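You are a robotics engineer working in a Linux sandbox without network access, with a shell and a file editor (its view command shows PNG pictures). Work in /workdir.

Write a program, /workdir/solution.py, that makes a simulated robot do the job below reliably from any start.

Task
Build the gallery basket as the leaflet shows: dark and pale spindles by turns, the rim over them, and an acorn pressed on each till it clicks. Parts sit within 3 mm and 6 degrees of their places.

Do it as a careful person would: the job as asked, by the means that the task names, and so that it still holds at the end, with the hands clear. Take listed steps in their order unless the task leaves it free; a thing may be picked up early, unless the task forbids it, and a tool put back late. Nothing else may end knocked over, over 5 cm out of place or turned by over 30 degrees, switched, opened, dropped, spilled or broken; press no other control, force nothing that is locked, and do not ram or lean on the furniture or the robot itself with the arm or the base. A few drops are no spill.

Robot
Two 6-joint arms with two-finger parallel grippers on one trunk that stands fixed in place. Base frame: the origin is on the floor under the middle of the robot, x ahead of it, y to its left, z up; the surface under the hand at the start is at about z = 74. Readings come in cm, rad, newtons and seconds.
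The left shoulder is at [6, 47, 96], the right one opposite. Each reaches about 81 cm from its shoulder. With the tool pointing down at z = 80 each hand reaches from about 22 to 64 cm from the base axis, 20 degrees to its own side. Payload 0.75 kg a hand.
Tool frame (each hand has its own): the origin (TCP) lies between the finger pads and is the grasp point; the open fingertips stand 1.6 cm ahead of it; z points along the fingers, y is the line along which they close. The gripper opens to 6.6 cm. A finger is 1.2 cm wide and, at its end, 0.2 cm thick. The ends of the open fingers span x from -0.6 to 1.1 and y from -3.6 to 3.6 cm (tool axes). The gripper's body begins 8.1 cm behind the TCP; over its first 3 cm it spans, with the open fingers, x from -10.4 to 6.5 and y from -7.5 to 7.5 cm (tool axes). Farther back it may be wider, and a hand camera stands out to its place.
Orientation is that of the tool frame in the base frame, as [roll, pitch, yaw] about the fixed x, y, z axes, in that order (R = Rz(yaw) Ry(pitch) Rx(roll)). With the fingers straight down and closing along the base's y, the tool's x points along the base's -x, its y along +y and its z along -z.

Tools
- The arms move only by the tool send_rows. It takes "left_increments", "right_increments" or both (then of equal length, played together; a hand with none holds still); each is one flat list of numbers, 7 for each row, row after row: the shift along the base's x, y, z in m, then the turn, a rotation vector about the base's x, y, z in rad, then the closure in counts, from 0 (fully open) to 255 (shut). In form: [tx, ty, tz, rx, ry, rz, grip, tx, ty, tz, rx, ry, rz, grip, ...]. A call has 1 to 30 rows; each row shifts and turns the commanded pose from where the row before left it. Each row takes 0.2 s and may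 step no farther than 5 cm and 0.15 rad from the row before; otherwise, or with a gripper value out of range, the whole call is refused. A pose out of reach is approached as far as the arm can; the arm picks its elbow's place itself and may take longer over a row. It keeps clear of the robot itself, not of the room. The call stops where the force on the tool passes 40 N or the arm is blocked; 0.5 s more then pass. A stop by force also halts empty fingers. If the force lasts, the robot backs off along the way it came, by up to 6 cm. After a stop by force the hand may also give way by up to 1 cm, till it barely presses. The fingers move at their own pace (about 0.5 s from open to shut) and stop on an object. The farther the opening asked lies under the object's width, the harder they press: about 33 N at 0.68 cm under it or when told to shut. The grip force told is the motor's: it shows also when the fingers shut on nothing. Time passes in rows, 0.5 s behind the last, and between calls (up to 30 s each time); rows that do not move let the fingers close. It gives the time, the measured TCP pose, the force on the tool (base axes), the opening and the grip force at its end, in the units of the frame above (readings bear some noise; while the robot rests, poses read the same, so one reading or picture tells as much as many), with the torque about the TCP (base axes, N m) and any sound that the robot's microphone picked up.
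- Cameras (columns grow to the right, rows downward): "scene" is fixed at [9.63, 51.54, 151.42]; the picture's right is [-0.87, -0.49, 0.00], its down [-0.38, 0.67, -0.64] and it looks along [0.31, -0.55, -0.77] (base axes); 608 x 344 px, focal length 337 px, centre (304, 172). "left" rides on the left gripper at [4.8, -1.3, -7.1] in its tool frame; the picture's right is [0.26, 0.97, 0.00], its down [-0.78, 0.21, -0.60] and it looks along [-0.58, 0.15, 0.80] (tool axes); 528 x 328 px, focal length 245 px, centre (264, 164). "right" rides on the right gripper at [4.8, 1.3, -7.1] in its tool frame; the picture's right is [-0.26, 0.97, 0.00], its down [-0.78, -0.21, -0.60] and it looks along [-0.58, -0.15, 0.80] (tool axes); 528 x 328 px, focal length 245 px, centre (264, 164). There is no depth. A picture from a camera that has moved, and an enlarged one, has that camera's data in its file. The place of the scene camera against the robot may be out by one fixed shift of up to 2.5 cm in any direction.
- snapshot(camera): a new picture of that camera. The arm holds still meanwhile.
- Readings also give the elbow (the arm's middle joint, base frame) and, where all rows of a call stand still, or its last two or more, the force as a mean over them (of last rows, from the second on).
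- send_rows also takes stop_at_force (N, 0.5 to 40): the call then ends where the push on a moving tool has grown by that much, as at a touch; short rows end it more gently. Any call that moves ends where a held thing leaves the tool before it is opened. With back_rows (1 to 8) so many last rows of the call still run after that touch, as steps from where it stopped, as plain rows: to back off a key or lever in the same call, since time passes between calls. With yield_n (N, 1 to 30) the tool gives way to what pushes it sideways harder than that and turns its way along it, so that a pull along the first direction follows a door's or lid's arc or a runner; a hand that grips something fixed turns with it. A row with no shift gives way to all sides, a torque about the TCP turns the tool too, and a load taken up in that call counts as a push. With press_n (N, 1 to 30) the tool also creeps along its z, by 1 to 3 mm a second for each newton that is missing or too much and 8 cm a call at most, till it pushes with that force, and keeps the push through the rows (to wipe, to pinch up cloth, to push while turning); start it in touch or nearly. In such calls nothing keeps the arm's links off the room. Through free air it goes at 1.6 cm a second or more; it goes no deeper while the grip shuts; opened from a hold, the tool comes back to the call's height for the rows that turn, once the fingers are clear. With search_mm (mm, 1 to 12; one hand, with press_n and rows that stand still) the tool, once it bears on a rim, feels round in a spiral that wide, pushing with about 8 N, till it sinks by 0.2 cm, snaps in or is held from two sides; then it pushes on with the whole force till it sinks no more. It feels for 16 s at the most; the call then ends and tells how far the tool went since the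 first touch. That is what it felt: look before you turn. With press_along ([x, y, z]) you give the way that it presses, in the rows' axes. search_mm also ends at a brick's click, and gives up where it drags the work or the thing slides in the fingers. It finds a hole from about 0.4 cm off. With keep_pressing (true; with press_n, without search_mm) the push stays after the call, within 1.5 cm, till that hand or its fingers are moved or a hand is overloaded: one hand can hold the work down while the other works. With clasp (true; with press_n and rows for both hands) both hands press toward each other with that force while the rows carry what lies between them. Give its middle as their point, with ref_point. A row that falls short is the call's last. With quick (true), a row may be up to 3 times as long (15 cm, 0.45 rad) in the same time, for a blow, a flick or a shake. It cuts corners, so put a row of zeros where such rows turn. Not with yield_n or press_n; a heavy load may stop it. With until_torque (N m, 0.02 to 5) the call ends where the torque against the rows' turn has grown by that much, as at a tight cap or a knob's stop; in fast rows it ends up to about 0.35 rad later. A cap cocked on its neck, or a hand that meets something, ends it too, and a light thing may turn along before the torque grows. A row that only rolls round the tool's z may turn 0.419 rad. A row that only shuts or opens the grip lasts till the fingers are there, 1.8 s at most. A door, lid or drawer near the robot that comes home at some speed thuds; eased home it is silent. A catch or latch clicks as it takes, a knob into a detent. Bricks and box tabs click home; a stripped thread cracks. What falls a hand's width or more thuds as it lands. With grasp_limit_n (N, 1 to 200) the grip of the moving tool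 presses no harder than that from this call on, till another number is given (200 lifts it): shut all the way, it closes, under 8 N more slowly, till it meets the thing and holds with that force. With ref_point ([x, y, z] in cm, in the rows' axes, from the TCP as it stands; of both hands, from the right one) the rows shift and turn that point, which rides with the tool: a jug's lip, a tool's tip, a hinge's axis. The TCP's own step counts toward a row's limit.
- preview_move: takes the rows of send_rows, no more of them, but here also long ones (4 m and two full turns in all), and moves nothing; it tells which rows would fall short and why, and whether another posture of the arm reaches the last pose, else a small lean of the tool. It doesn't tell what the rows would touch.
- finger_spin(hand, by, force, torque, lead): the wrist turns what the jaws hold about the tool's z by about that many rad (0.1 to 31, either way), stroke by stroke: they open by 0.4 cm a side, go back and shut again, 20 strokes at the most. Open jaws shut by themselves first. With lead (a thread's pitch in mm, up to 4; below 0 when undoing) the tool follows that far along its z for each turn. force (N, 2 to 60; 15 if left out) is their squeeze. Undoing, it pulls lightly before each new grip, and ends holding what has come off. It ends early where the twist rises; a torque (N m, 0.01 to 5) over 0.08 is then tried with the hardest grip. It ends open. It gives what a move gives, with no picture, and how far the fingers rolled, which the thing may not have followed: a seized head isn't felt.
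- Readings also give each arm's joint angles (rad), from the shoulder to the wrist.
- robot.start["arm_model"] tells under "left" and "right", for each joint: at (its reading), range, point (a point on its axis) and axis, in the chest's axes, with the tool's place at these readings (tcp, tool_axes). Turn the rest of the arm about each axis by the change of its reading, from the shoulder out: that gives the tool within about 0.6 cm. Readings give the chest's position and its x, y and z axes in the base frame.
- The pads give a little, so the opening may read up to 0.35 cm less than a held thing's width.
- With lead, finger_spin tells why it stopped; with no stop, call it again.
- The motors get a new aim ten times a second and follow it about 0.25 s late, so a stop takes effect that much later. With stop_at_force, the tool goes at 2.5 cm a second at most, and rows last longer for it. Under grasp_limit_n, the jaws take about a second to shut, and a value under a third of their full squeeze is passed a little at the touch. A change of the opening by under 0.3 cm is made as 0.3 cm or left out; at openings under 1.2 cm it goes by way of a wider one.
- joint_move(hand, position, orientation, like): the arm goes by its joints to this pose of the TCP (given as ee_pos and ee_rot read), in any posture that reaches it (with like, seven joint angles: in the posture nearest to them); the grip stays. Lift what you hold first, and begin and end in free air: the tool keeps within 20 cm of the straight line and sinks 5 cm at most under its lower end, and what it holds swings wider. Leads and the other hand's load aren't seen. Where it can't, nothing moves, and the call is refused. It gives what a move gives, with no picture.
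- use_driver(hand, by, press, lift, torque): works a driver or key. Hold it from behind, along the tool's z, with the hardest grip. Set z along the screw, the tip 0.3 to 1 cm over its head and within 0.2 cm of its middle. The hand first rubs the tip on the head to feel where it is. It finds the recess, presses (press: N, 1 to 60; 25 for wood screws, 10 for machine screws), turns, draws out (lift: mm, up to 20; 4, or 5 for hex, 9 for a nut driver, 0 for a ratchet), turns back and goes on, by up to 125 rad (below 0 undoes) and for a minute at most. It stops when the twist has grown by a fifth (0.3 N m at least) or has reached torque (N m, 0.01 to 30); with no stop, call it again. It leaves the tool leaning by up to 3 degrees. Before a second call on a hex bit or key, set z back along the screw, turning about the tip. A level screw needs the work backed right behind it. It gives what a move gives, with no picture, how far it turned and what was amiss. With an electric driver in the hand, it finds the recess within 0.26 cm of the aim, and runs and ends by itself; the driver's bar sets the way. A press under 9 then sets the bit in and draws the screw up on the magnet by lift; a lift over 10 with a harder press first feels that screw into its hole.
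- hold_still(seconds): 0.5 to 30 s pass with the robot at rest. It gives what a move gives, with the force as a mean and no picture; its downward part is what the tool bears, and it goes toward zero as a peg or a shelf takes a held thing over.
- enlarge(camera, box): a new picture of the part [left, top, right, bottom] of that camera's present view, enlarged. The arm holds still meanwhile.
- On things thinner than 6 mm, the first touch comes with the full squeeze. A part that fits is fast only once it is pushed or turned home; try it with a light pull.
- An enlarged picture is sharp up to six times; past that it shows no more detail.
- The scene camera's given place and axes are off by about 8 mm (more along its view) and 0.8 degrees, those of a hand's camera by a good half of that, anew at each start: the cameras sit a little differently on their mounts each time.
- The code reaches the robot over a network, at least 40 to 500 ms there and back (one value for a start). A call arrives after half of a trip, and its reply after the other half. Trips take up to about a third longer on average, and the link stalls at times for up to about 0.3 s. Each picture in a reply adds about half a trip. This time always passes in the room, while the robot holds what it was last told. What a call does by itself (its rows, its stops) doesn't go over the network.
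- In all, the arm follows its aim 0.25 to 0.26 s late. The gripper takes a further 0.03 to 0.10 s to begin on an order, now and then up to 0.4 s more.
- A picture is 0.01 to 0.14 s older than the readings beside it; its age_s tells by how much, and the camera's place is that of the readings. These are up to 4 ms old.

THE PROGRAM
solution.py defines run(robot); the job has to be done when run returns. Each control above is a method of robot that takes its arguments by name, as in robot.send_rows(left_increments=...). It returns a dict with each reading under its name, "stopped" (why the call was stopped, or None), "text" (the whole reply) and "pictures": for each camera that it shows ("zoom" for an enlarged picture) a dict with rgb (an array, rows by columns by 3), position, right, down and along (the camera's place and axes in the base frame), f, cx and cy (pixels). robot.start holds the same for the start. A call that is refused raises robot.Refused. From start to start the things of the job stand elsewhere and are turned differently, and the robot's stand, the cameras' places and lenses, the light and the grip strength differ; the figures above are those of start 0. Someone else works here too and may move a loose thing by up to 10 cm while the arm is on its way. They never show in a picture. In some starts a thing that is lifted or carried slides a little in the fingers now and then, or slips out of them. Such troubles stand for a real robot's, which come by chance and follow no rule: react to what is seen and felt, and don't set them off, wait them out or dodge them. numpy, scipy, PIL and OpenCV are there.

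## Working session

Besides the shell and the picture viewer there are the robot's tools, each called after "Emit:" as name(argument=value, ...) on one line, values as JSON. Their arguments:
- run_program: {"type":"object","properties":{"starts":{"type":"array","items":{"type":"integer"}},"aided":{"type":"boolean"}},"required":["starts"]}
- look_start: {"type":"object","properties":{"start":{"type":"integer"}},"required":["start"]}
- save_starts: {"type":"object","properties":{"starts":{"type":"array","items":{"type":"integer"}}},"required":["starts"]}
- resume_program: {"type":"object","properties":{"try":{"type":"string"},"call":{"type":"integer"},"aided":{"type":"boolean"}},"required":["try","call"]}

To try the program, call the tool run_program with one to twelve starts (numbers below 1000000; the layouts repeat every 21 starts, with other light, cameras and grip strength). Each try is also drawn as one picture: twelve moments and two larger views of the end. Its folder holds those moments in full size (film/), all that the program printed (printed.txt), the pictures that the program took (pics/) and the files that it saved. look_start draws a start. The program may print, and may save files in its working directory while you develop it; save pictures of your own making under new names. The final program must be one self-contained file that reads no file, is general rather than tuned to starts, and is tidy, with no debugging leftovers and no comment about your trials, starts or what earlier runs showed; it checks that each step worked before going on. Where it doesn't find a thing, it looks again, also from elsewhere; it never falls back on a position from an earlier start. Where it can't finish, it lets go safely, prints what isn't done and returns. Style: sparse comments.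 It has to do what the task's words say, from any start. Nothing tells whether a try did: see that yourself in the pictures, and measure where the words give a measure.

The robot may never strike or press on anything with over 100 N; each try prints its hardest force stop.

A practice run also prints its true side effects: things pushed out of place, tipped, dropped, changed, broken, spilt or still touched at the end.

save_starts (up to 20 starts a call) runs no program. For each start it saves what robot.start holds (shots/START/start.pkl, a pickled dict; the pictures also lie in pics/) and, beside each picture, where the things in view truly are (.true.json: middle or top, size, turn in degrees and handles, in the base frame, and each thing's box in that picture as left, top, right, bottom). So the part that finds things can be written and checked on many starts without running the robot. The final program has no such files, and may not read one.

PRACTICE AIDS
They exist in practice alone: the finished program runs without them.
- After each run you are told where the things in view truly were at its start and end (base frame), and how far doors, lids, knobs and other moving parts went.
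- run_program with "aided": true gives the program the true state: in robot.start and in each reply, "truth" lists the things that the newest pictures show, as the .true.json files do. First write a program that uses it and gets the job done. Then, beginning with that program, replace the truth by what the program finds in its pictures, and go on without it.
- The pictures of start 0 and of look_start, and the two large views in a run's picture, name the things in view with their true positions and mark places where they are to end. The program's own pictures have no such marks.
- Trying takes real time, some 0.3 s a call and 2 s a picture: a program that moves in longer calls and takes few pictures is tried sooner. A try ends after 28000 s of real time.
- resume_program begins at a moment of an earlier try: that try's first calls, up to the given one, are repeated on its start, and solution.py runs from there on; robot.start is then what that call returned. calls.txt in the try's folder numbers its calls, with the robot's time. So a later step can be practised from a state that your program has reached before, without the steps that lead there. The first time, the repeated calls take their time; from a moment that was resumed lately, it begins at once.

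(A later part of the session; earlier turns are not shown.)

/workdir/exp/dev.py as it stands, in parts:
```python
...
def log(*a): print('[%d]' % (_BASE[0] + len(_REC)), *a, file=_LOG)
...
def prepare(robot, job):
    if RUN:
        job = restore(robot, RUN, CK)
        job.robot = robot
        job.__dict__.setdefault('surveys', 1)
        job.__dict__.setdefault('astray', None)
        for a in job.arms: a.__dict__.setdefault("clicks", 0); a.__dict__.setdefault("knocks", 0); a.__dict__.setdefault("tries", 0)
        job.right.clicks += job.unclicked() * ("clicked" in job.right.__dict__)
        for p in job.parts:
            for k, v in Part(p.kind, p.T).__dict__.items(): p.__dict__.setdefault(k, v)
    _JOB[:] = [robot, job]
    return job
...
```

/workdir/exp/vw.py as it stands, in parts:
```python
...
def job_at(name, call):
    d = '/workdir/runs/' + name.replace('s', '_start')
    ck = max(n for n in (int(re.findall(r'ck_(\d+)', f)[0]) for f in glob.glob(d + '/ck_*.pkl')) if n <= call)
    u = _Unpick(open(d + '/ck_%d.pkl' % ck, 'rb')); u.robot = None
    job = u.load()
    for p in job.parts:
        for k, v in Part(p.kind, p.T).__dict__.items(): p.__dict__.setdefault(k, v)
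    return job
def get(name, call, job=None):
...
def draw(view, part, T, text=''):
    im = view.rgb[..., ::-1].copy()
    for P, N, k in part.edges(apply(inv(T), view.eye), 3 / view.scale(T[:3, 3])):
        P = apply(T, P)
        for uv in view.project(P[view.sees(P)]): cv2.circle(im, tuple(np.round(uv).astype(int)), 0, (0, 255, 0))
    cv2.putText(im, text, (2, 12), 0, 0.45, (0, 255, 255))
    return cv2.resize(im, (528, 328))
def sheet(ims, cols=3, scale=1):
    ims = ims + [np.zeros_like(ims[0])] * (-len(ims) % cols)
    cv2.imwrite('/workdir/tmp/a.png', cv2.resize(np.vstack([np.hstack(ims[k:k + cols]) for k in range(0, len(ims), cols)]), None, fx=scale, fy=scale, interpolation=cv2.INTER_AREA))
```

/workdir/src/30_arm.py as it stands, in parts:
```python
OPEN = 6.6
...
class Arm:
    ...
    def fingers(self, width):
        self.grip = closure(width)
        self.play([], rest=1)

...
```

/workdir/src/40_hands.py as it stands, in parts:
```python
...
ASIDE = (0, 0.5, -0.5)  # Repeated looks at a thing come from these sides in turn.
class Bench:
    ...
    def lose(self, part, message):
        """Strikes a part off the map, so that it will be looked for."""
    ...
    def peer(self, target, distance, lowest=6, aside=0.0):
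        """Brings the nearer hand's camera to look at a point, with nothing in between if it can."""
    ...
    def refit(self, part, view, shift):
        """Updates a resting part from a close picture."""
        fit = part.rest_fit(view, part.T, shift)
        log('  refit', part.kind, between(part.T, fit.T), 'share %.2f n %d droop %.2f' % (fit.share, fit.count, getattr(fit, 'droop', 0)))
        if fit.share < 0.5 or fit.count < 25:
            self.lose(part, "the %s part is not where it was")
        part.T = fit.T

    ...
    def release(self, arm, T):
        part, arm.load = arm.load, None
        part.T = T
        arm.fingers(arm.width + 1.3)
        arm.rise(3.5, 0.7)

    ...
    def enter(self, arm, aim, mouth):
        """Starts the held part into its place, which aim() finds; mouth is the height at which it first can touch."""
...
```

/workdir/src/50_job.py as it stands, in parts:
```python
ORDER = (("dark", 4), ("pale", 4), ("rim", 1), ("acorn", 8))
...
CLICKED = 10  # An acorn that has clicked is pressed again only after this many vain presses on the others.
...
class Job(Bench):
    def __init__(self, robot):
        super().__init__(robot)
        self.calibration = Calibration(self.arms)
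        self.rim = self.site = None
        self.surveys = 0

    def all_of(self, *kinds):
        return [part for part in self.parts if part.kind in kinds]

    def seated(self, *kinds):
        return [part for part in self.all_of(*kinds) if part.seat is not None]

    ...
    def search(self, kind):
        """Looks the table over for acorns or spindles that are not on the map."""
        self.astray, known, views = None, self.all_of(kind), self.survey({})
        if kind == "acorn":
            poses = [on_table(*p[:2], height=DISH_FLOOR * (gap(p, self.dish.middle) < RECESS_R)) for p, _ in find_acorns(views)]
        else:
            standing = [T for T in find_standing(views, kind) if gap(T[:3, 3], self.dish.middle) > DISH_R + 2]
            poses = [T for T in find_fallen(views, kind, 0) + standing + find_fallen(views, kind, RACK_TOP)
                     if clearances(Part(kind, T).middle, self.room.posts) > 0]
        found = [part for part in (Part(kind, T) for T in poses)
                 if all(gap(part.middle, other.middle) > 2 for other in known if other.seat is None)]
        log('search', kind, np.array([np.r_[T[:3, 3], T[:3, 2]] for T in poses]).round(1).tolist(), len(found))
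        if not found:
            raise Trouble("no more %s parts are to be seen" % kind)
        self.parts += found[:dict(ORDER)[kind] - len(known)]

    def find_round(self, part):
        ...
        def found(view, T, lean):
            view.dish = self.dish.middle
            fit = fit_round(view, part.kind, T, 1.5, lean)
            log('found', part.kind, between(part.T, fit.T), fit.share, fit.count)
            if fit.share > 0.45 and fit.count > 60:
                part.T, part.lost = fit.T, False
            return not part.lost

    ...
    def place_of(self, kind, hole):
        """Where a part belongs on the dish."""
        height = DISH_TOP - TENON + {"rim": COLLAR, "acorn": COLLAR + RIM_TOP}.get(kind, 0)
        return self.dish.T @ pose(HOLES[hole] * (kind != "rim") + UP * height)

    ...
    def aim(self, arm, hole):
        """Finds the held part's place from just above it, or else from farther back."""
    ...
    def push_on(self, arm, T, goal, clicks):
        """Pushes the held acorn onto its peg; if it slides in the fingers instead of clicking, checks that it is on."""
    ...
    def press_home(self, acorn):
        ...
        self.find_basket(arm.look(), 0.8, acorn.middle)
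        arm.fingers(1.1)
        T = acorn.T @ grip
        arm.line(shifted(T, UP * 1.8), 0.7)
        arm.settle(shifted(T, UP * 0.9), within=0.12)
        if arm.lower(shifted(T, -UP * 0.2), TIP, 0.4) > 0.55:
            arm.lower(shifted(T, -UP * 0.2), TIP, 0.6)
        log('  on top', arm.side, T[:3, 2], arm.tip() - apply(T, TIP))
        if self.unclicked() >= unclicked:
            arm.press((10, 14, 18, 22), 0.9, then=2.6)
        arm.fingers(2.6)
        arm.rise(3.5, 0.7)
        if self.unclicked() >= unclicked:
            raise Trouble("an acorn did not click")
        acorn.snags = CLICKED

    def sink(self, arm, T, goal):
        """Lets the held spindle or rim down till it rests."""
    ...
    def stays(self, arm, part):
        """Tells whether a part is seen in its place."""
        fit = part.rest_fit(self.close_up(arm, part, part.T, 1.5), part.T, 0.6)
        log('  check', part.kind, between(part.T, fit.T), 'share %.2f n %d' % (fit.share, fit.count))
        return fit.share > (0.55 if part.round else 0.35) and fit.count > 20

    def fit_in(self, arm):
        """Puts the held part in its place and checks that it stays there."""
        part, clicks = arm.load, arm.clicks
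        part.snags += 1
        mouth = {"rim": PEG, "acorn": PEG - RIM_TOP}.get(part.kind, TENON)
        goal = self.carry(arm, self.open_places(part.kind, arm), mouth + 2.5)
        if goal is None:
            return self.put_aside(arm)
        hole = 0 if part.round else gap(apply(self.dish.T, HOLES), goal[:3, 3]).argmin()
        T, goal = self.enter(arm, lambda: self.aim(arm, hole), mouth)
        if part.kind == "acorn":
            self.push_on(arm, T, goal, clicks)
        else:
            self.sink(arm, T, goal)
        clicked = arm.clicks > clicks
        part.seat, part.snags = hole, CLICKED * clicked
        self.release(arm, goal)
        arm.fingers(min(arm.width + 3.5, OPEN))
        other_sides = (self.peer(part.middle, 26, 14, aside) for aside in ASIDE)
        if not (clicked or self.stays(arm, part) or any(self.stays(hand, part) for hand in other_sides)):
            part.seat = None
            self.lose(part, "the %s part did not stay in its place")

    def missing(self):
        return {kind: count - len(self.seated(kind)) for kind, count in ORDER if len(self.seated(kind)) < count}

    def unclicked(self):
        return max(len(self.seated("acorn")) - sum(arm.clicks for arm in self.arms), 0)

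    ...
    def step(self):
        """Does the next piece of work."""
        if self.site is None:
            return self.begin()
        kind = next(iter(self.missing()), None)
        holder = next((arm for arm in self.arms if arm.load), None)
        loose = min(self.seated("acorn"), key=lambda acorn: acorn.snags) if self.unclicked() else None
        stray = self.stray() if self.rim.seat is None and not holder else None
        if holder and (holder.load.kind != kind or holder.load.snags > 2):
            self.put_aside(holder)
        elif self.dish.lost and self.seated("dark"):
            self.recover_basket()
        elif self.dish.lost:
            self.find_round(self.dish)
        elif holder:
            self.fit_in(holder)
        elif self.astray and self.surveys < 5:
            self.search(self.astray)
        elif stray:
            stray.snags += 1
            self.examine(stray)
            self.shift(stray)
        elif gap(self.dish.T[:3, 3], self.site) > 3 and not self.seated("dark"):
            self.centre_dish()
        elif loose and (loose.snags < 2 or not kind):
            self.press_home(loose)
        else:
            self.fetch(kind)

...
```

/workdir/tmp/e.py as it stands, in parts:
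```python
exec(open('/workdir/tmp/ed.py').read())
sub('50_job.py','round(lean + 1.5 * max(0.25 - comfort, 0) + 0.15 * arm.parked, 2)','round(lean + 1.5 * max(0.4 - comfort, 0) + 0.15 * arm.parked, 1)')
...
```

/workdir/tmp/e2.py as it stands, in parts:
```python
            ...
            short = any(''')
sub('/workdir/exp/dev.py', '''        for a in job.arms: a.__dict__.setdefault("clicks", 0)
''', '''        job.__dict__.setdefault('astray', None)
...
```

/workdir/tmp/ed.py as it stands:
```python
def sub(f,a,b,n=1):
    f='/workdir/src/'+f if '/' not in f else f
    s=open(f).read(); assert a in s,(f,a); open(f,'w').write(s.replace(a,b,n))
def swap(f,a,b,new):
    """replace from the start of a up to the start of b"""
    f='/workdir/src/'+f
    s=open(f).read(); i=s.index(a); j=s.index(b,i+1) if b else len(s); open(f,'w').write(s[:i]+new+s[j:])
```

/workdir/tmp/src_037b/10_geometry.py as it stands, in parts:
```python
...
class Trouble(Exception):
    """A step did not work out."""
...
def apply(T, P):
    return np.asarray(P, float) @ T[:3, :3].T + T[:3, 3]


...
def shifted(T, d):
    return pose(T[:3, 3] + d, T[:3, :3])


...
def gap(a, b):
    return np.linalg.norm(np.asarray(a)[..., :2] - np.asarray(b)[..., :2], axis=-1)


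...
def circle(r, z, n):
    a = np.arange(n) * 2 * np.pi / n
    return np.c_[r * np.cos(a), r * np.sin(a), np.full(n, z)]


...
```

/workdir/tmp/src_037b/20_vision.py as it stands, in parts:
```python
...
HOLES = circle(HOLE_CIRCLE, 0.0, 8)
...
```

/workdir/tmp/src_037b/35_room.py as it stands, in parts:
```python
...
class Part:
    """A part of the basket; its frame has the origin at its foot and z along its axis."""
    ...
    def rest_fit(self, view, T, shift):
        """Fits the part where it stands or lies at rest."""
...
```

```bash
cd /workdir && awk -F'[][]' '$2>=745 && $2<=758' runs/040_start144/log.txt | cut -c1-200; awk -F'[][]' '$2>=807 && $2<=818' runs/040_start144/log.txt | cut -c1-200; grep -h -B8 -A6 "SETBACK.*held thing" runs/03[4-8]*/log.txt | cut -c1-150 | head -120
```

```text
[745]   basket [-0.03 -0.   -0.02 -0.    0.   -0.01] share 0.74 n 90 doubt 0.029
[746]   in hand [-0.66  0.02 -0.25 -0.   -0.02 -0.  ] shares [0.85] 81
[747]     settle [ 0.16 -0.01  0.68] [-0.  0.  0.]
[748]     settle [0.05 0.   0.12] [-0.  0.  0.]
[748]   hover [ 0.01 -0.05  0.52]
[749]    lower [-0.06 -0.    0.71] lag 0.00 F [1.8 2.3 3.8]
[750]    lower [-0.02  0.05  0.34] lag 0.00 F [0.9 1.  3.6]
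[751]    lower [-0.04  0.03  0.  ] lag 0.00 F [0.4 2.2 3.5]
[751]   entered 0
[752]    lower [-0.04  0.05  0.15] lag 0.25 F [-0.4 -1.6  8.1]
[753]    lower [0.03 0.14 0.15] lag 0.40 F [ 1.4  2.7 12.8]
[755] STOP stopped in row 3 (right hand): the held thing left the tool; the commanded pose is now the measured one
[755] SETBACK the right arm did not get through: stopped in row 3 (right hand): the held thing left the tool; the commanded pose is now the measured one
[756] checkpoint 756 t=1004
[756] SETBACK the acorn part slipped out of the fingers
[757] checkpoint 757 t=1006
[807]   basket [ 0.29  0.51 -0.02 -0.    0.    0.06] share 0.75 n 131 doubt 0.025
[808]   in hand [-0.04 -0.02  0.01  0.   -0.    0.  ] shares [0.65 0.64 0.62 0.53 0.58 0.52 0.51 0.53 0.47] 57
[809]     settle [-0.06  0.18  1.23] [-0.01  0.01 -0.  ]
[810]     settle [0.08 0.26 0.72] [-0.02  0.02 -0.  ]
[811] SOUND heard snap
[811]     settle [ 0.03 -0.08 -0.06] [-0. -0.  0.]
[811]   hover [-0.01 -0.13  0.34]
[812]    lower [ 0.11 -0.04  0.57] lag 0.00 F [-3.1 -4.8 16. ]
[813]    lower [ 0.11 -0.01  0.21] lag 0.00 F [-2.3 -5.2 12.9]
[814]    lower [ 0.06 -0.11 -0.26] lag 0.00 F [-0.1 -0.4 14.5]
[814]   entered 0
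[815] SOUND heard thud
[817] checkpoint 817 t=1079
[1229]     settle [ 0.11 -0.02 -0.01] [-0.  0. -0.]
[1230]    lower [ 0.12 -0.06  0.57] lag 0.00 F [3.  3.9 2.8]
[1231]    lower [ 0.1  -0.05  0.45] lag 0.18 F [-3.  -3.2  2.2]
[1232]    lower [0.06 0.07 0.24] lag 0.27 F [1.8 0.4 2.7]
[1233]    lower [0.14 0.15 0.09] lag 0.34 F [10.2 10.8  8.3]
[1234]    lower [0.09 0.11 0.09] lag 0.50 F [ 9.8 11.   8.1]
[1235] STOP stopped in row 1 (right hand): the held thing left the tool; the commanded pose is now the measured one
[1235] SOUND heard snap
[1235] SETBACK the right arm did not get through: stopped in row 1 (right hand): the held thing left the tool; the commanded pose is now the measured 
[1236] checkpoint 1236 t=2066
[1239]   examine [0.24 0.97 0.97 0.07 0.39 0.4  0.28 0.3  0.3  0.31 0.39 0.15 0.98 0.64 0.68 0.15 0.39 0.41 0.35 0.3  0.25 0.32 0.3  0.12 0.71]
[1239]   refit acorn [ 0.01 -0.   -0.03  0.   -0.    0.  ] share 0.97 n 117
[1239] plan acorn [ 44.95 -42.08  74.86] [0.99 0.14 0.01] cost 0.85 ('right', array([-0.63, -0.09, -0.77]), array([ 42., -30.,  74.]))
[1241]     settle [-0.39 -0.13 -0.29] [-0.   -0.01 -0.01]
[1242]   refit acorn [-0.02 -0.05 -0.04 -0.    0.01 -0.  ] share 0.99 n 132
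--
[1145]   in hand [-0.21 -0.02  0.07  0.02 -0.16 -0.  ] shares [0.89] 71
[1145]   unclicked at [0.12 0.14 0.28] [-0.12 -0.11  0.99]
[1149]   check acorn [ 0.2   0.13 -0.03  0.01 -0.01 -0.  ] share 0.59 n 79
[1149] checkpoint 1149 t=2123
[1151]   basket [ 0.2   0.06 -0.01  0.   -0.    0.  ] share 0.80 n 153 doubt 0.024
[1153]     settle [-0.21 -0.18 -1.  ] [ 0.01 -0.   -0.  ]
[1154]     settle [-0.24 -0.2  -0.8 ] [ 0.02 -0.01 -0.01]
[1155] STOP stopped in row 1 (right hand): the held thing left the tool; the commanded pose is now the measured one
[1155] SETBACK the right arm did not get through: stopped in row 1 (right hand): the held thing left the tool; the commanded pose is now the measured 
[1156] checkpoint 1156 t=2139
[1158]   basket [-0.17  0.02 -0.18 -0.    0.01 -0.  ] share 0.83 n 194 doubt 0.043
[1160]     settle [-1.01 -1.09 -1.4 ] [ 0.02 -0.02 -0.  ]
[1161]     settle [ 0.18 -0.03  2.08] [-0.02  0.03  0.01]
[1162]     settle [0.26 0.13 0.94] [-0.01  0.01  0.  ]
[1163]     settle [0.05 0.2  0.41] [-0.01  0.01 -0.  ]
--
[1165]     settle [-0.17 -0.07 -0.52] [ 0.  0. -0.]
[1166]     settle [-0.07 -0.07  0.07] [ 0.  0. -0.]
[1167]    lower [0.06 0.07 0.85] lag 0.08 F [-14.  -13.3  -2. ]
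[1168]    lower [0.13 0.05 0.57] lag 0.10 F [4.3 5.5 2.5]
[1169]    lower [0.13 0.01 0.33] lag 0.16 F [4.7 4.8 3.6]
[1170]    lower [0.21 0.12 0.19] lag 0.32 F [8.7 9.2 8. ]
[1171]    lower [0.01 0.05 0.12] lag 0.43 F [1.2 0.1 6.6]
[1172] STOP stopped in row 1 (right hand): the held thing left the tool; the commanded pose is now the measured one
[1172] SETBACK the right arm did not get through: stopped in row 1 (right hand): the held thing left the tool; the commanded pose is now the measured 
[1173] checkpoint 1173 t=2171
[1176]   examine [0.31 0.99 0.77 0.68 0.4  0.42 0.26 0.31 0.3  0.32 0.43 0.44 0.1  0.99 0.99 0.99 0.32 0.4  0.32 0.32 0.3  0.31 0.32 0.29 0.12]
[1176]   refit acorn [ 0.01  0.01  0.01 -0.01  0.02 -0.  ] share 0.99 n 130
[1176] plan acorn [ 42.85 -34.47  74.93] [ 0.93  0.32 -0.17] cost 4.00 None
[1176] plan acorn [ 42.85 -34.47  74.93] [ 0.93  0.32 -0.17] cost 0.07 ('right', array([-0.17, -0.03, -0.98]), array([ 40.92, -30.51,  74.94]))
[1178]     settle [-0.09  0.04  0.51] [-0.01 -0.02 -0.01]
--
[1309]    lower [ 0.08 -0.02  1.2 ] lag 0.32 F [  9.7 -11.4   0.1]
[1310]    lower [0.01 0.11 0.91] lag 0.21 F [  9.4 -12.2  -0.5]
[1311]    lower [-0.08  0.07  0.36] lag 0.00 F [  9.7 -11.6  -1.3]
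[1312]    lower [-0.04  0.05  0.24] lag 0.18 F [ 9.1 -9.8  0.2]
[1313]    lower [ 0.03 -0.02  0.12] lag 0.36 F [ 10.1 -10.3   2.2]
[1314]    lower [-0.02  0.02  0.03] lag 0.42 F [ 7.5 -8.9  2.8]
[1315]   on top left [-0.   -0.01 -1.  ] [-0.08 -0.02 -0.04]
[1316] STOP stopped in row 1 (left hand): the held thing left the tool; the commanded pose is now the measured one
[1316] SETBACK the left arm did not get through: stopped in row 1 (left hand): the held thing left the tool; the commanded pose is now the measured on
[1317] STOP stopped in row 3 (left hand): the held thing left the tool; the commanded pose is now the measured one
[1317] SETBACK the left arm did not get through: stopped in row 3 (left hand): the held thing left the tool; the commanded pose is now the measured on
[1317] checkpoint 1317 t=2435
[1321]   basket [ 0.04  0.08  0.12  0.   -0.   -0.  ] share 0.77 n 119 doubt 0.029
[1323]     settle [-0.32  0.24 -1.11] [-0.02 -0.02  0.  ]
[1324]     settle [-0.23  0.19 -1.11] [-0.02 -0.01  0.  ]
[1325]     settle [-0.17  0.17 -0.58] [-0.02 -0.02 -0.  ]
[1326]     settle [-0.01  0.03 -0.07] [-0.01 -0.01 -0.  ]
--
[940]    lower [-0.04 -0.01  1.18] lag 0.20 F [ 8.  10.4 -1. ]
[941]    lower [-0.06 -0.08  0.64] lag 0.00 F [ 7.8 11.1 -1.4]
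[942]    lower [-0.07 -0.14  0.33] lag 0.00 F [ 6.4  9.7 -0.1]
[943]    lower [ 0.02 -0.05  0.11] lag 0.09 F [7.6 9.5 0.9]
[944]    lower [ 0.05 -0.    0.08] lag 0.27 F [7.3 9.  2.7]
[945]    lower [-0.01 -0.06 -0.02] lag 0.35 F [7.7 8.1 3.1]
[946]   on top right [-0.  0. -1.] [-0.03 -0.09 -0.12]
[947] STOP stopped in row 1 (right hand): the held thing left the tool; the commanded pose is now the measured one
[947] SETBACK the right arm did not get through: stopped in row 1 (right hand): the held thing left the tool; the commanded pose is now the measured o
[948] STOP stopped in row 3 (right hand): the held thing left the tool; the commanded pose is now the measured one
[948] SETBACK the right arm did not get through: stopped in row 3 (right hand): the held thing left the tool; the commanded pose is now the measured o
[948] checkpoint 948 t=1387
[952]   basket [-0.13  0.06 -0.09 -0.    0.   -0.  ] share 0.76 n 130 doubt 0.019
[954]     settle [0.1  0.01 0.96] [-0.  0. -0.]
[955]     settle [ 0.07 -0.02  0.12] [-0.01  0.01 -0.  ]
[956]    lower [-0.01 -0.13  0.83] lag 0.00 F [1.4 2.9 3.7]
[957]    lower [-0.02 -0.03  0.43] lag 0.00 F [1.6 2.4 2.6]
```

```bash
cd /workdir && cat > tmp/v.py <<'EOF'
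exec(open('/workdir/exp/vw.py').read())
ims=[]
for call in (521, 555, 589):
    job, view = get('040s135', call)
    part = [p for p in job.all_of('pale') if p.seat is None][0]
    print(part.T[:3,3], part.T[:3,2])
    ims.append(draw(view, part, part.T, str(call)))
    if call == 521:
        for dx,dy in ((0,0),(-.5,.3),(-.7,.3),(.5,0)):
            f = part.rest_fit(view, shifted(part.T,(dx,dy,0)), 0.8); print(dx,dy,f.share,f.count,f.T[:3,3])
sheet(ims)
EOF
python3 tmp/v.py; grep "refit pale" runs/040_start135/log.txt; sed -n 1,371p src/20_vision.py
```

```text
[410]   refit pale [-0.36 -0.03 -0.01  0.   -0.   -0.  ] share 0.86 n 209 droop 0.00
[416]   refit pale [ 0.03 -0.01  0.03 -0.   -0.   -0.  ] share 0.89 n 212 droop 0.00
[454]   refit pale [-0.55  0.1  -0.01  0.    0.   -0.  ] share 0.84 n 170 droop 0.00
[458]   refit pale [ 0.01  0.02  0.02  0.   -0.    0.  ] share 0.88 n 205 droop 0.00
[491]   refit pale [-0.42  0.19  0.01  0.   -0.   -0.  ] share 0.89 n 149 droop 0.00
[495]   refit pale [-0.02  0.    0.04  0.   -0.   -0.  ] share 0.87 n 172 droop 0.00
[521]   refit pale [-0.25  0.27 -0.01  0.03  0.01 -0.  ] share 0.15 n 20 droop 0.00
[555]   refit pale [ 0.05 -0.23  0.01 -0.    0.    0.01] share 0.05 n 11 droop 0.00
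[589]   refit pale [-0.33 -0.35  0.01  0.   -0.    0.  ] share 0.95 n 147 droop 0.00
[592]   refit pale [ 0.02  0.01  0.03 -0.    0.    0.  ] share 0.95 n 168 droop 0.00


# Turned parts as (radius, height) outlines, from the foot up.

DISH = np.array([(0, 0), (8.95, 0), (9.2, 0.25), (9.2, 1.55), (8.95, 1.8), (0, 1.8)])
RIM = np.array([(6.75, 0), (8.75, 0), (8.95, 0.2), (8.95, 1.0), (8.75, 1.2), (6.75, 1.2), (6.55, 1.0), (6.55, 0.2),
                (6.75, 0), (8.75, 0)])
ACORN = np.array([(0, 0), (0.8, 0), (0.94, 0.16), (0.94, 0.91), (0.82, 1.0), (0.84, 1.31), (0.7, 1.72), (0.55, 2.0),
                  (0.2, 2.25), (0, 2.39)])
SPINDLE = np.array([(0, 0), (0.27, 0), (0.39, 0.12), (0.39, 1.1), (0.74, 1.1), (0.74, 1.52), (0.52, 1.72), (0.66, 1.92),
                    (0.57, 2.27), (0.8, 2.85), (0.85, 3.12), (0.75, 4.11), (0.6, 5.21), (0.49, 6.0), (0.67, 6.41),
                    (0.58, 6.72), (0.74, 6.91), (0.74, 7.33), (0.39, 7.4), (0.39, 9.38), (0.27, 9.5), (0, 9.5)])
TABLE_TONE = np.array([-0.295, -0.19, 4.8])
HOLES = circle(HOLE_CIRCLE, 0.0, 8)

# Cross-sections of a finger: height along the tool, x from, x to, y from, y to (y beyond the jaw's opening).
FINGER = np.array([(1.6, -0.3, 0.85, 0.0, 0.3), (-4.6, -2.6, 2.4, 0.55, 2.5), (-6.6, -2.8, 2.6, 0.65, 2.7)])

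# Kinds of edge: colour mix that falls outward across it (None: any change), colour inside, colour outside.
EDGES = {"wood": ((1, 0, -1), "varnish", None), "hole": ((-1, 0, 0), None, "varnish"),
         "acorn": (None, "reddish", None), "pale": (None, "creamy", None), "dark": (None, "dim", None)}


def above(x, level, soft):
    return np.clip(0.5 + (x - level) / (2 * soft), 0, 1)


def tones(rgb):
    """Red against green, green against blue, and lightness."""
    return np.log(rgb + 4.0) @ np.array([[1, 0, 1 / 3], [-1, 1, 1 / 3], [0, -1, 1 / 3]])


def likeness(name, tone):
    a, b, light = np.moveaxis(tone, -1, 0)
    if name == "table":
        return above(-a - b, 0.25, 0.1)
    if name == "finger":
        return above(-light, -4.3, 0.15) * above(-abs(a + b), -0.3, 0.08)
    if name == "paper":
        return above(light, 4.9, 0.1) * above(-abs(a), -0.1, 0.04) * above(-abs(b), -0.13, 0.04)
    if name == "pale":
        return above(b, 0.2, 0.04) * above(b - a, 0.07, 0.04) * above(-a, -0.3, 0.04) * above(light, 4.1, 0.2)
    if name == "creamy":
        return above(b, 0.1, 0.04) * above(b - a, 0.06, 0.04) * above(light, 4.1, 0.2)
    if name == "dim":
        return above(a + b, 0.0, 0.1) * above(-light - 0.6 * (a + b), -4.97, 0.08)
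    if name == "reddish":
        return above(a - b, 0.1, 0.08) * above(a, 0.08, 0.08)
    red = above(a - b, 0.27, 0.08) * above(a, 0.33, 0.08)
    if name == "varnish":
        glare = above(a, -0.02, 0.06) * above(a - b, 0.02, 0.03) * above(light, 4.5, 0.1) * (1 - red)
        return np.maximum(likeness("wood", tone), glare)
    if name == "wood":
        return above(a, 0.21, 0.05) * above(b, 0.15, 0.05) * (1 - red)
    if name == "dark":
        return above(a, 0.17, 0.05) * above(b, 0.1, 0.05) * above(-light, -4.5, 0.15) * (1 - red)
    return red


class View:
    """A picture with its camera's pose and colour cast."""

    def __init__(self, picture, T, tool=None, opening=0.0, cast=0.0):
        self.rgb = np.ascontiguousarray(picture["rgb"], np.uint8)
        self.f, self.centre = picture["f"], np.array([picture["cx"], picture["cy"]]) - 0.5
        self.size = np.array(self.rgb.shape[1::-1])
        self.T, self.tool, self.opening, self.cast = T, tool, opening, cast
        self.dish = None

    @property
    def eye(self):
        return self.T[:3, 3]

    def project(self, P):
        C = (P - self.eye) @ self.T[:3, :3]
        return self.centre + self.f * C[..., :2] / np.maximum(C[..., 2:], 1e-3)

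    def on_level(self, uv, z):
        uv = np.asarray(uv, float)
        d = np.concatenate([(uv - self.centre) / self.f, np.ones(uv.shape[:-1] + (1,))], -1) @ self.T[:3, :3].T
        return self.eye + d * (z - self.eye[2]) / np.minimum(d[..., 2:], -1e-3)

    def scale(self, p):
        return self.f / max((p - self.eye) @ self.T[:3, 2], 1.0)

    def sample(self, uv):
        flat = np.clip(uv.reshape(-1, 2), -5, 5000).astype(np.float32)
        grid = np.resize(flat, (len(flat) // 1024 + 1, 1024, 2))
        out = cv2.remap(self.rgb, grid, None, cv2.INTER_LINEAR, borderMode=cv2.BORDER_REPLICATE)
        return out.reshape(-1, 3)[:len(flat)].reshape(uv.shape[:-1] + (3,)).astype(np.float32)

    def shows(self, name, rgb):
        return likeness(name, tones(rgb) - self.cast)

    def colour(self, name, P):
        return self.shows(name, self.sample(self.project(P)))

    def against_dish(self, P):
        """Which points well above the dish have it as their background."""
        if self.dish is None:
            return np.zeros(len(P), bool)
        return (P[:, 2] > TABLE + 4) & (gap(self.on_level(self.project(P), TABLE + 1.2), self.dish) < DISH_R + 0.8)

    def sees(self, P, border=2.0, margin=0.06):
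        """Which points are in the picture and not behind the camera's own fingers."""
        uv = self.project(P)
        seen = ((uv > border) & (uv < self.size - 1 - border)).all(-1)
        if self.tool is None or not seen.any():
            return seen
        back = inv(self.tool)
        eye, ends = apply(back, self.eye), apply(back, P[seen])
        clear = np.ones(len(ends), bool)
        for side in (1, -1):
            start, ray = eye * (1, side, 1) - Y * self.opening / 2, (ends - eye) * (1, side, 1)
            for normals, offsets in FINGER_SOLIDS:
                slope = ray @ normals.T
                cross = (offsets + margin - normals @ start) / np.where(abs(slope) < 1e-9, 1e-9, slope)
                enter = np.where(slope < 0, cross, 0).max(1)
                clear &= enter >= np.where(slope >= 0, cross, 0.985).min(1)
        seen[seen] = clear
        return seen


def finger_solids():
    solids = []
    for a, b in zip(FINGER, FINGER[1:]):
        normals, offsets = [UP, -UP], [a[0], -b[0]]
        for column, axis, sign in ((1, X, -1), (2, X, 1), (3, Y, -1), (4, Y, 1)):
            n = unit(sign * (axis - UP * (b[column] - a[column]) / (b[0] - a[0])))
            normals.append(n)
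            offsets.append(n @ (axis * a[column] + UP * a[0]))
        solids.append((np.array(normals), np.array(offsets)))
    return solids


FINGER_SOLIDS = finger_solids()


def outline(profile, eye, step):
    """Points and outward normals on the contour of a turned part, in its own frame."""
    rho, phi = np.hypot(eye[0], eye[1]) + 1e-6, heading(eye)
    d = np.diff(profile, axis=0)
    length = np.hypot(*d.T)
    n = np.c_[d[:, 1], -d[:, 0]] / length[:, None]
    level = profile[:-1, 0] * n[:, 0] - n[:, 1] * (eye[2] - profile[:-1, 1])
    rows = []
    for i, (r, z) in enumerate(profile[:-1]):
        if abs(level[i]) < abs(n[i, 0]) * rho:
            count = max(1, round(length[i] / step))
            along = profile[i] + d[i] * ((np.arange(count) + 0.5) / count)[:, None]
            rows.append(np.c_[along, np.tile(np.r_[np.arccos(level[i] / (n[i, 0] * rho)), n[i]], (count, 1))])
        if i and n[i - 1, 0] * n[i, 1] > n[i - 1, 1] * n[i, 0]:
            count = max(2, round(np.pi * r / step))
            a = (np.arange(count) + 0.5) * np.pi / count
            a = a[(n[i, 0] * rho * np.cos(a) > level[i]) != (n[i - 1, 0] * rho * np.cos(a) > level[i - 1])]
            e = unit(np.c_[np.full(len(a), eye[2] - z), r - rho * np.cos(a)])
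            rows.append(np.c_[np.tile((r, z), (len(a), 1)), a, e * np.sign(e @ (n[i] + n[i - 1]))[:, None]])
    r, z, a, nr, nz = np.tile(np.vstack(rows), (2, 1)).T
    a = phi + a * np.repeat([1, -1], len(a) // 2)
    P, N = np.c_[r * np.cos(a), r * np.sin(a), z], np.c_[nr * np.cos(a), nr * np.sin(a), nz]
    if profile[0, 0] > 0:
        return P, N
    heights = np.arange(0.02, profile[-1, 1], 0.06)
    rise = np.where(abs(z - eye[2]) < 1e-6, 1e-6, z - eye[2])
    passing = eye[:2] + (P - eye)[:, None, :2] * ((heights - eye[2]) / rise[:, None])[..., None]
    free = (np.linalg.norm(passing, axis=2) > np.interp(heights, profile[:, 1], profile[:, 0]) - 0.015).all(1)
    return P[free], N[free]


def bores(eye, top, radius, chamfer, which):
    """The visible edge of the dark part of chamfered holes."""
    out = circle(1.0, 0.0, 14)
    centres = np.repeat(HOLES[list(which)], len(out), 0) + UP * top
    out = np.tile(out, (len(which), 1))
    P = centres + out * radius - UP * chamfer
    ray = eye - P
    covered = np.linalg.norm(out * radius + ray * (1, 1, 0) * chamfer / np.maximum(ray[:, 2:], 0.1), axis=1) > radius + chamfer
    N = unit(np.cross(ray, np.cross(UP, out)))
    return P[~covered], (N * np.sign((N * out).sum(1))[:, None])[~covered]


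def past_rim(eye, P):
    """Which points the rim does not hide, all in its own frame."""
    radii = [gap(eye + (P - eye) * (z - eye[2]) / (P[:, 2:] - eye[2]), (0, 0)) for z in (0, RIM_TOP)]
    return (np.max(radii, 0) < RIM_IN - 0.15) | (np.min(radii, 0) > RIM_OUT + 0.15)


def round_model(kind, holes=range(8)):
    profile, bore = (DISH, (DISH_TOP, 0.39, 0.11)) if kind == "dish" else (RIM, (RIM_TOP, 0.42, 0.15))
    return lambda eye, step: [outline(profile, eye, step) + ("wood",)] + (
        [bores(eye, *bore, holes) + ("hole",)] if len(holes) else [])


def seek_edges(view, uv, normal, kind, reach):
    """Offset (px) of the likeliest edge along each normal, and whether there is one."""
    mix, inside, outside = EDGES[kind]
    s = np.arange(-np.ceil(reach) - 3, np.ceil(reach) + 3.1, 0.5)
    line = uv[:, None] + normal[:, None] * s[:, None]
    side = normal[:, None, ::-1] * (0.8, -0.8)
    rgb = sum(view.sample(line + k * side) for k in (-1, 0, 1)) / 3
    fall = rgb[:, 3:-7] - rgb[:, 7:-3]
    fall = np.linalg.norm(fall, axis=2) if mix is None else fall @ np.array(mix, np.float32)
    score = fall * np.exp(-0.5 * (s[5:-5] / (1.2 * reach)) ** 2)
    if inside:
        share = view.shows(inside, rgb)
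        score = score * np.maximum(share[:, :-10], share[:, 2:-8])
    score = score * (view.shows(outside, rgb[:, 10:]) if outside else 1 - 0.85 * share[:, 10:])
    peak = np.zeros(fall.shape, bool)
    peak[:, 1:-1] = (fall[:, 1:-1] >= fall[:, :-2]) & (fall[:, 1:-1] > fall[:, 2:])
    rows, best = np.arange(len(uv)), np.clip((score * peak).argmax(1), 1, fall.shape[1] - 2)
    a, b, c = (fall[rows, best + k] for k in (-1, 0, 1))
    offset = s[best + 5] + 0.25 * np.clip((a - c) / np.minimum(a - 2 * b + c, -1e-6), -1, 1)
    return offset, (score * peak)[rows, best] > 7


class Fit:
    """A pose fitted to edges in some views. Spread is the doubt about the first guess, in the given axes."""

    def __init__(self, views, model, T, spread, reach, axes=np.eye(3)):
        self.T, guess = T, T
        # The seventh unknown is how far blur swells all outlines, in pixels.
        prior = np.eye(7)
        prior[:6, :6] = np.kron(np.eye(2), axes.T) / np.array(spread, float)[:, None]
        finest = max(view.scale(T[:3, 3]) for view in views)
        reaches = [2.5, 2.5]
        while reaches[0] < reach * finest:
            reaches.insert(0, min(reaches[0] * 1.7, reach * finest))
        self.share, self.count, self.doubt = 0.0, 0, np.eye(6)
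        for pixels in reaches:
            J, miss, tried = self.measure(views, model, pixels, finest)
            if len(miss) < 6:
                return
            step, pull = np.zeros(7), prior @ np.r_[between(self.T, guess), 0]
            for soft in (1.0, 0.5, 0.3, 0.2, 0.2, 0.2):
                weight = 1 / (1 + ((miss - J @ step) / (soft * pixels)) ** 2) ** 2 / (0.4 * pixels) ** 2
                information = J.T @ (J * weight[:, None]) + prior.T @ prior
                step = np.linalg.solve(information, J.T @ (weight * miss) + prior.T @ pull)
            self.T = nudge(self.T, step[:6])
        self.doubt = np.linalg.inv(information)[:6, :6]
        self.count = int((abs(miss - J @ step) < 1.0).sum())
        self.share = self.count / tried
        self.swell = step[6]  #dev

    def doubt_at(self, point):
        """The level doubt (cm) about a point that rides along."""
        carry = np.c_[np.eye(3), np.cross(np.eye(3), point - self.T[:3, 3]).T][:2]
        return np.sqrt(np.trace(carry @ self.doubt @ carry.T))

    def measure(self, views, model, pixels, finest):
        rows, misses, tried = [np.zeros((0, 6))], [np.zeros(0)], 1
        for view in views:
            scale = view.scale(self.T[:3, 3])
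            for P, N, kind in model(apply(inv(self.T), view.eye), 3.0 / scale):
                P, N = apply(self.T, P), N @ self.T[:3, :3].T
                seen = view.sees(P, border=4.0) & ~(view.against_dish(P) & (kind == "wood"))
                if not seen.any():
                    continue
                P, N = P[seen], N[seen]
                flat = (N @ view.T[:3, :3])[:, :2]
                reach = max(2.5, pixels * scale / finest)
                if kind == "hole":
                    reach = min(reach, 0.35 * scale + 1)
                offset, found = seek_edges(view, view.project(P), unit(flat), kind, reach)
                gain = view.f / ((P - view.eye) @ view.T[:3, 2]) / np.linalg.norm(flat, axis=1)
                rows.append((np.c_[N, np.cross(P - self.T[:3, 3], N)] * gain[:, None])[found])
                misses.append(offset[found])
                tried += len(P)
        misses = np.concatenate(misses)
        return np.c_[np.vstack(rows), np.ones(len(misses))], misses, tried


def table_grid(step, height=0.0):
    x, y = np.meshgrid(np.arange(14, 86, step), np.arange(-66, 66, step), indexing="ij")
    return np.stack([x, y, np.full(x.shape, TABLE + height)], -1)


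def spot_round(view, kind):
    """Rough place of the dish or the rim lying on the table, and how well it matches."""
    grid = table_grid(0.5, 1.2)
    seen = view.sees(grid) & (gap(grid, view.eye) < 2.5 * (view.eye[2] - TABLE))
    wood, table = (view.colour(name, grid) * seen for name in ("wood", "table"))
    r = np.hypot(*np.mgrid[-13:13.1:0.5, -13:13.1:0.5])
    zones = ((r > 6.8) & (r < 8.8), (r < 5.8), (r > 10.2) & (r < 12.2))
    wanted = (wood - table, wood - table if kind == "dish" else table - wood, table - wood)
    score = np.min([cv2.filter2D(image.astype(np.float32), -1, (zone / zone.sum()).astype(np.float32))
                    for image, zone in zip(wanted, zones)], 0)
    best = np.unravel_index(ndimage.uniform_filter(score, 3).argmax(), score.shape)
    return on_table(*grid[best][:2]), score[best]


def fit_round(view, kind, T, shift, lean):
    """Fits the dish or the rim from a rough guess, finding its turn from its holes."""
    spread = [shift] * 3 + [lean, lean, 1e-3]
    T = Fit([view], round_model(kind, ()), T, spread, min(shift * 1.5, 2.0)).T
    turns = np.radians(np.arange(-22.5, 22.5, 0.75))
    top = (DISH_TOP if kind == "dish" else RIM_TOP) - 0.15
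    P = np.array([apply(T, HOLES @ rot(UP * turn).T + UP * top) for turn in turns])
    red, seen = view.sample(view.project(P))[..., 0], view.sees(P)
    shade = ((red - np.median(red, 0)) * seen).sum(1)
    return Fit([view], round_model(kind), T @ pose(R=rot(UP * turns[shade.argmin()])), spread[:5] + [0.05], 0.3)


def columns(views, kind, grid):
    """How well an upright spindle would stand out from its background at each place of the grid."""
    total, count = np.zeros(grid.shape[:-1]), np.zeros(grid.shape[:-1])
    for view in views:
        side = 1.4 * unit(np.cross(grid - view.eye, UP))
        for height in (4, 5.5, 7, 8.2, 9.5):
            P = grid + UP * height
            seen = view.sees(P, margin=0.2)
            total += seen * view.colour(kind, P) * (1 - (view.colour(kind, P + side) + view.colour(kind, P - side)) / 2)
            count += seen
    return total / (count + 1)


def peaks(score, grid, apart, least):
    found = []
    for i in np.argsort(-score, None)[:(score > least).sum()]:
        p = grid.reshape(-1, 3)[i]
        if all(gap(p, other) > apart for other, _ in found):
            found.append((p, score.flat[i]))
    return found


def consensus(views, name, grid):
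    """The share of views in which each point shows this colour."""
    seen = np.array([view.sees(grid, margin=0.3) for view in views])
    return (seen * [view.colour(name, grid) for view in views]).sum(0) / (seen.sum(0) + 0.5)


def find_rack(views, kind, others=()):
    """The feet of four spindles of one colour that stand in a row, away from the other feet."""
    grid = table_grid(0.5)[16:-16, 24:-16]
    score = columns(views, kind, grid)
    for foot in others:
        score[gap(grid, foot) < 7] = 0
    steps = np.arange(4)[:, None] * 5.0
    rows = np.array([p + steps * toward(a) for p, _ in peaks(score, grid, 3.0, 0.15)[:6] for a in np.arange(0, 6.28, 0.02)])
    if len(rows):
        votes = ndimage.map_coordinates(score, (2 * (rows - grid[0, 0])).T[:2], order=1)
        best = (votes.sum(0) + votes.min(0)).argmax()
        log('rack', kind, votes[:, best], rows[best][[0, 3], :2].ravel())
        if np.sort(votes[:, best])[1] > 0.2:
            return rows[best]
    raise Trouble("the rack of %s spindles is not to be seen" % kind)


def find_acorns(views):
    grid = table_grid(0.4, 0.9)
    return peaks(ndimage.uniform_filter(consensus(views, "acorn", grid), 3), grid, 2.0, 0.4)


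def find_standing(views, kind):
    grid = table_grid(0.5)
    return [pose(p + UP * (RACK_TOP - TENON)) for p, _ in peaks(columns(views, kind, grid), grid, 3.0, 0.45)]


def find_fallen(views, kind, level):
    """Poses of spindles that lie on their side at this level, with either end as the foot."""
    grid = table_grid(0.25, level + 0.8)
    colour = consensus(views, kind, grid).astype(np.float32)
    x, y = np.mgrid[-7:7.1:0.25, -7:7.1:0.25]
    yaws, scores = np.arange(0, np.pi, np.pi / 24), []
    for yaw in yaws:
        u, v = x * np.cos(yaw) + y * np.sin(yaw), y * np.cos(yaw) - x * np.sin(yaw)
        zones = [(abs(u - mid) < 1.4) & (abs(v) < 0.35) for mid in (-2.8, 0, 2.8)] + [
            (abs(u) < 4) & (abs(v - side) < 0.3) for side in (-1.7, 1.7)] + [(abs(abs(u) - 6.2) < 0.6) & (abs(v) < 0.35)]
        means = [cv2.filter2D(colour, -1, (zone / zone.sum()).astype(np.float32)) for zone in zones]
        scores.append((np.min(means[:3], 0) + np.mean(means[:3], 0)) / 2 - np.max(means[3:], 0))
    best = yaws[np.argmax(scores, 0)]
    return [lying(p, best.flat[gap(grid, p).argmin()], SPINDLE[-1, 1] / 2) for p, _ in peaks(np.max(scores, 0), grid, 5.0, 0.3)]Traceback (most recent call last):
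  File "/workdir/tmp/v.py", line 5, in <module>
    part = [p for p in job.all_of('pale') if p.seat is None][0]
           ~~~~~~~~~~~~~~~~~~~~~~~~~~~~~~~~~~~~~~~~~~~~~~~~~^^^
IndexError: list index out of range
```

View /workdir/tmp/a.png

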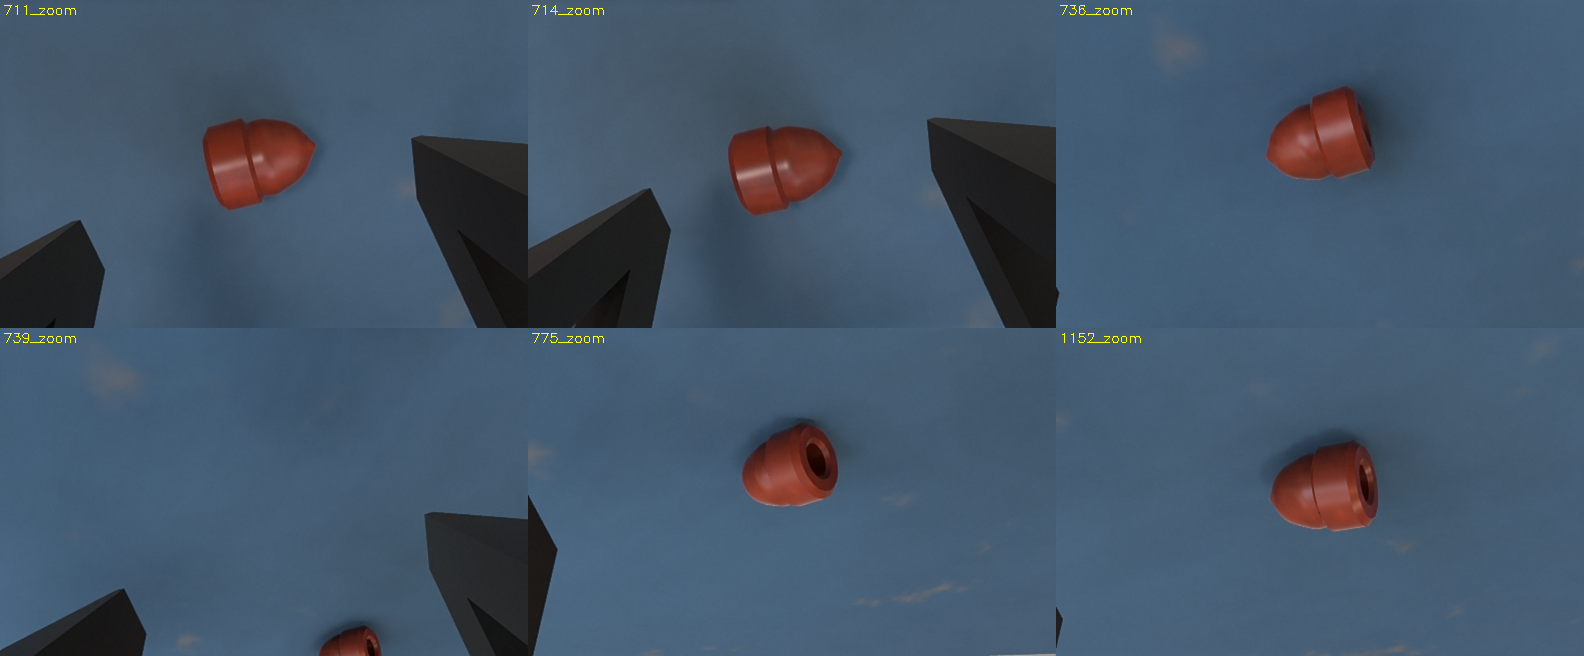

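```bash
cd /workdir && cat > tmp/v.py <<'EOF'
exec(open('/workdir/exp/vw.py').read())
ims=[]
for call in (521, 555, 589):
    job, view = get('040s135', call, job_at('040s135', call-1))
    part = [p for p in job.all_of('pale') if p.seat is None][0]
    print(part.T[:3,3], part.T[:3,2])
    ims.append(draw(view, part, part.T, str(call)))
    if call == 521:
        for dx,dy in ((0,0),(-.5,.3),(-.7,.3),(.5,0)):
            f = part.rest_fit(view, shifted(part.T,(dx,dy,0)), 0.8); print(dx,dy,f.share,f.count,f.T[:3,3])
sheet(ims)
EOF
python3 tmp/v.py
```

```text
[56.87 44.41 74.9 ] [0. 0. 1.]
0 0 0.15037593984962405 20 [56.61 44.68 74.89]
-0.5 0.3 0.904 113 [56.2  44.65 74.91]
-0.7 0.3 0.904 113 [56.2  44.65 74.91]
0.5 0 0.2360248447204969 38 [57.13 44.62 74.89]
[62.64 53.64 74.8 ] [0.71 0.71 0.  ]
[56.5 45.  74.9] [0. 0. 1.]
```

View /workdir/tmp/a.png

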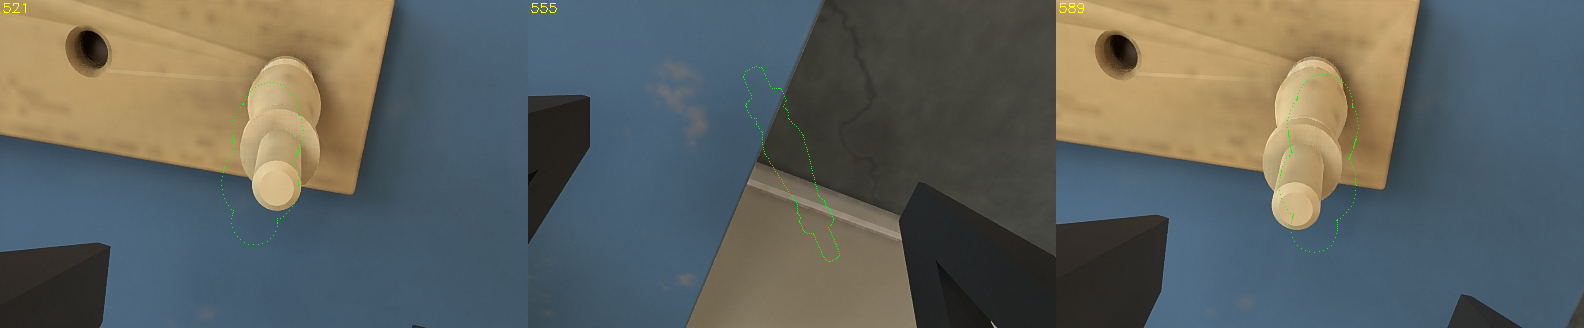

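```bash
cd /workdir && cp -r src tmp/src_040 && python3 - <<'EOF'
exec(open('/workdir/tmp/ed.py').read())
sub('src/40_hands.py', """        fit = part.rest_fit(view, part.T, shift)
        log('  refit',""", """        fit = part.rest_fit(view, part.T, shift)
        if fit.share < 0.5:
            others = [part.rest_fit(view, shifted(part.T, offset), shift) for offset in circle(0.8 * shift, 0, 6)]
            fit = next((other for other in others if other.share > 0.7), fit)
        log('  refit',""")
sub('src/50_job.py', """        self.rim = self.site = None
        self.surveys = 0
""", """        self.rim = self.site = self.underway = None
        self.surveys, self.leads = 0, []
""")
sub('src/50_job.py', """        self.parts += found[:dict(ORDER)[kind] - len(known)]
""", """        found.sort(key=lambda part: sum(gap(part.middle, lead) < 2 for lead in self.leads))
        for part in found[:dict(ORDER)[kind] - len(known)]:
            self.parts.append(part)
            self.leads.append(part.middle)
""")
sub('src/50_job.py', """        if self.unclicked() >= unclicked:
            raise Trouble("an acorn did not click")
""", """        if self.unclicked() >= unclicked:
            self.confirm(arm, acorn)
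            raise Trouble("an acorn did not click")
""")
sub('src/50_job.py', '''    def fit_in(self, arm):
''', '''    def seen_in_place(self, part):
        return any(self.stays(self.peer(part.middle, 26, 14, aside), part) for aside in ASIDE)

    def confirm(self, arm, part):
        """Makes sure that a part is in its place, if need be by looks from other sides."""
        if not (self.stays(arm, part) or self.seen_in_place(part)):
            part.seat = None
            self.lose(part, "the %s part did not stay in its place")

    def reclaim(self):
        """Looks whether a part that left the fingers over its place has dropped into it."""
        (lost, hole), self.underway = self.underway, None
        part = Part(lost.kind, self.place_of(lost.kind, hole))
        if self.seen_in_place(part):
            part.seat, self.astray = hole, None
            self.parts.append(part)

    def fit_in(self, arm):
''')
swap('src/50_job.py', "        T, goal = self.enter(arm, lambda", "    def missing(self):", """        self.underway = part, hole
        try:
            T, goal = self.enter(arm, lambda: self.aim(arm, hole), mouth)
            if part.kind == "acorn":
                self.push_on(arm, T, goal, clicks)
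            else:
                self.sink(arm, T, goal)
        except Trouble:
            if arm.clicks <= clicks or not arm.load:
                raise
        clicked = arm.clicks > clicks
        part.seat, part.snags, self.underway = hole, CLICKED * clicked, None
        self.release(arm, goal)
        arm.fingers(min(arm.width + 3.5, OPEN))
        if not clicked:
            self.confirm(arm, part)

""")
sub('src/50_job.py', """        elif self.astray and self.surveys < 5:
""", """        elif self.underway and self.underway[0] not in self.parts:
            self.reclaim()
        elif self.astray and self.surveys < 5:
""")
sub('exp/dev.py', "        job.__dict__.setdefault('astray', None)\n", "        job.__dict__.setdefault('astray', None); job.__dict__.setdefault('underway', None); job.__dict__.setdefault('leads', [])\n")
EOF
sed -n '/def fit_in/,/def missing/p' src/50_job.py; ls runs/040_start144/ck_7*; cat > exp/recl.py <<'EOF'

_prep = prepare
def prepare(robot, job):
    job = _prep(robot, job)
    job.underway = (job.right.load, int(gap(apply(job.dish.T, HOLES), (35.11, -8.61)).argmin()))
    return job
_reclaim = Job.reclaim
def _recl(self):
    hole = self.underway[1]
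    _reclaim(self)
    log('reclaimed', [p.seat for p in self.seated('acorn')])
    for h in sorted(set(range(8)) - {p.seat for p in self.seated('acorn')}):
        log('EMPTY', h, self.seen_in_place(Part('acorn', self.place_of('acorn', h))))
Job.reclaim = _recl
EOF
./res.sh 040_start144 756 4 exp/recl.py
```

```text
    def fit_in(self, arm):
        """Puts the held part in its place and checks that it stays there."""
        part, clicks = arm.load, arm.clicks
        part.snags += 1
        mouth = {"rim": PEG, "acorn": PEG - RIM_TOP}.get(part.kind, TENON)
        goal = self.carry(arm, self.open_places(part.kind, arm), mouth + 2.5)
        if goal is None:
            return self.put_aside(arm)
        hole = 0 if part.round else gap(apply(self.dish.T, HOLES), goal[:3, 3]).argmin()
        T, goal = self.enter(arm, lambda: self.aim(arm, hole), mouth)
        if part.kind == "acorn":
            self.push_on(arm, T, goal, clicks)
        else:
            self.sink(arm, T, goal)
        clicked = arm.clicks > clicks
        part.seat, part.snags = hole, CLICKED * clicked
        self.release(arm, goal)
        arm.fingers(min(arm.width + 3.5, OPEN))
        other_sides = (self.peer(part.middle, 26, 14, aside) for aside in ASIDE)
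        if not (clicked or self.stays(arm, part) or any(self.stays(hand, part) for hand in other_sides)):
            part.seat = None
            self.lose(part, "the %s part did not stay in its place")

    def missing(self):
runs/040_start144/ck_702.pkl
runs/040_start144/ck_725.pkl
runs/040_start144/ck_741.pkl
runs/040_start144/ck_756.pkl
runs/040_start144/ck_757.pkl
runs/040_start144/ck_789.pklTraceback (most recent call last):
  File "<stdin>", line 45, in <module>
  File "<string>", line 7, in swap
FileNotFoundError: [Errno 2] No such file or directory: '/workdir/src/src/50_job.py'
```

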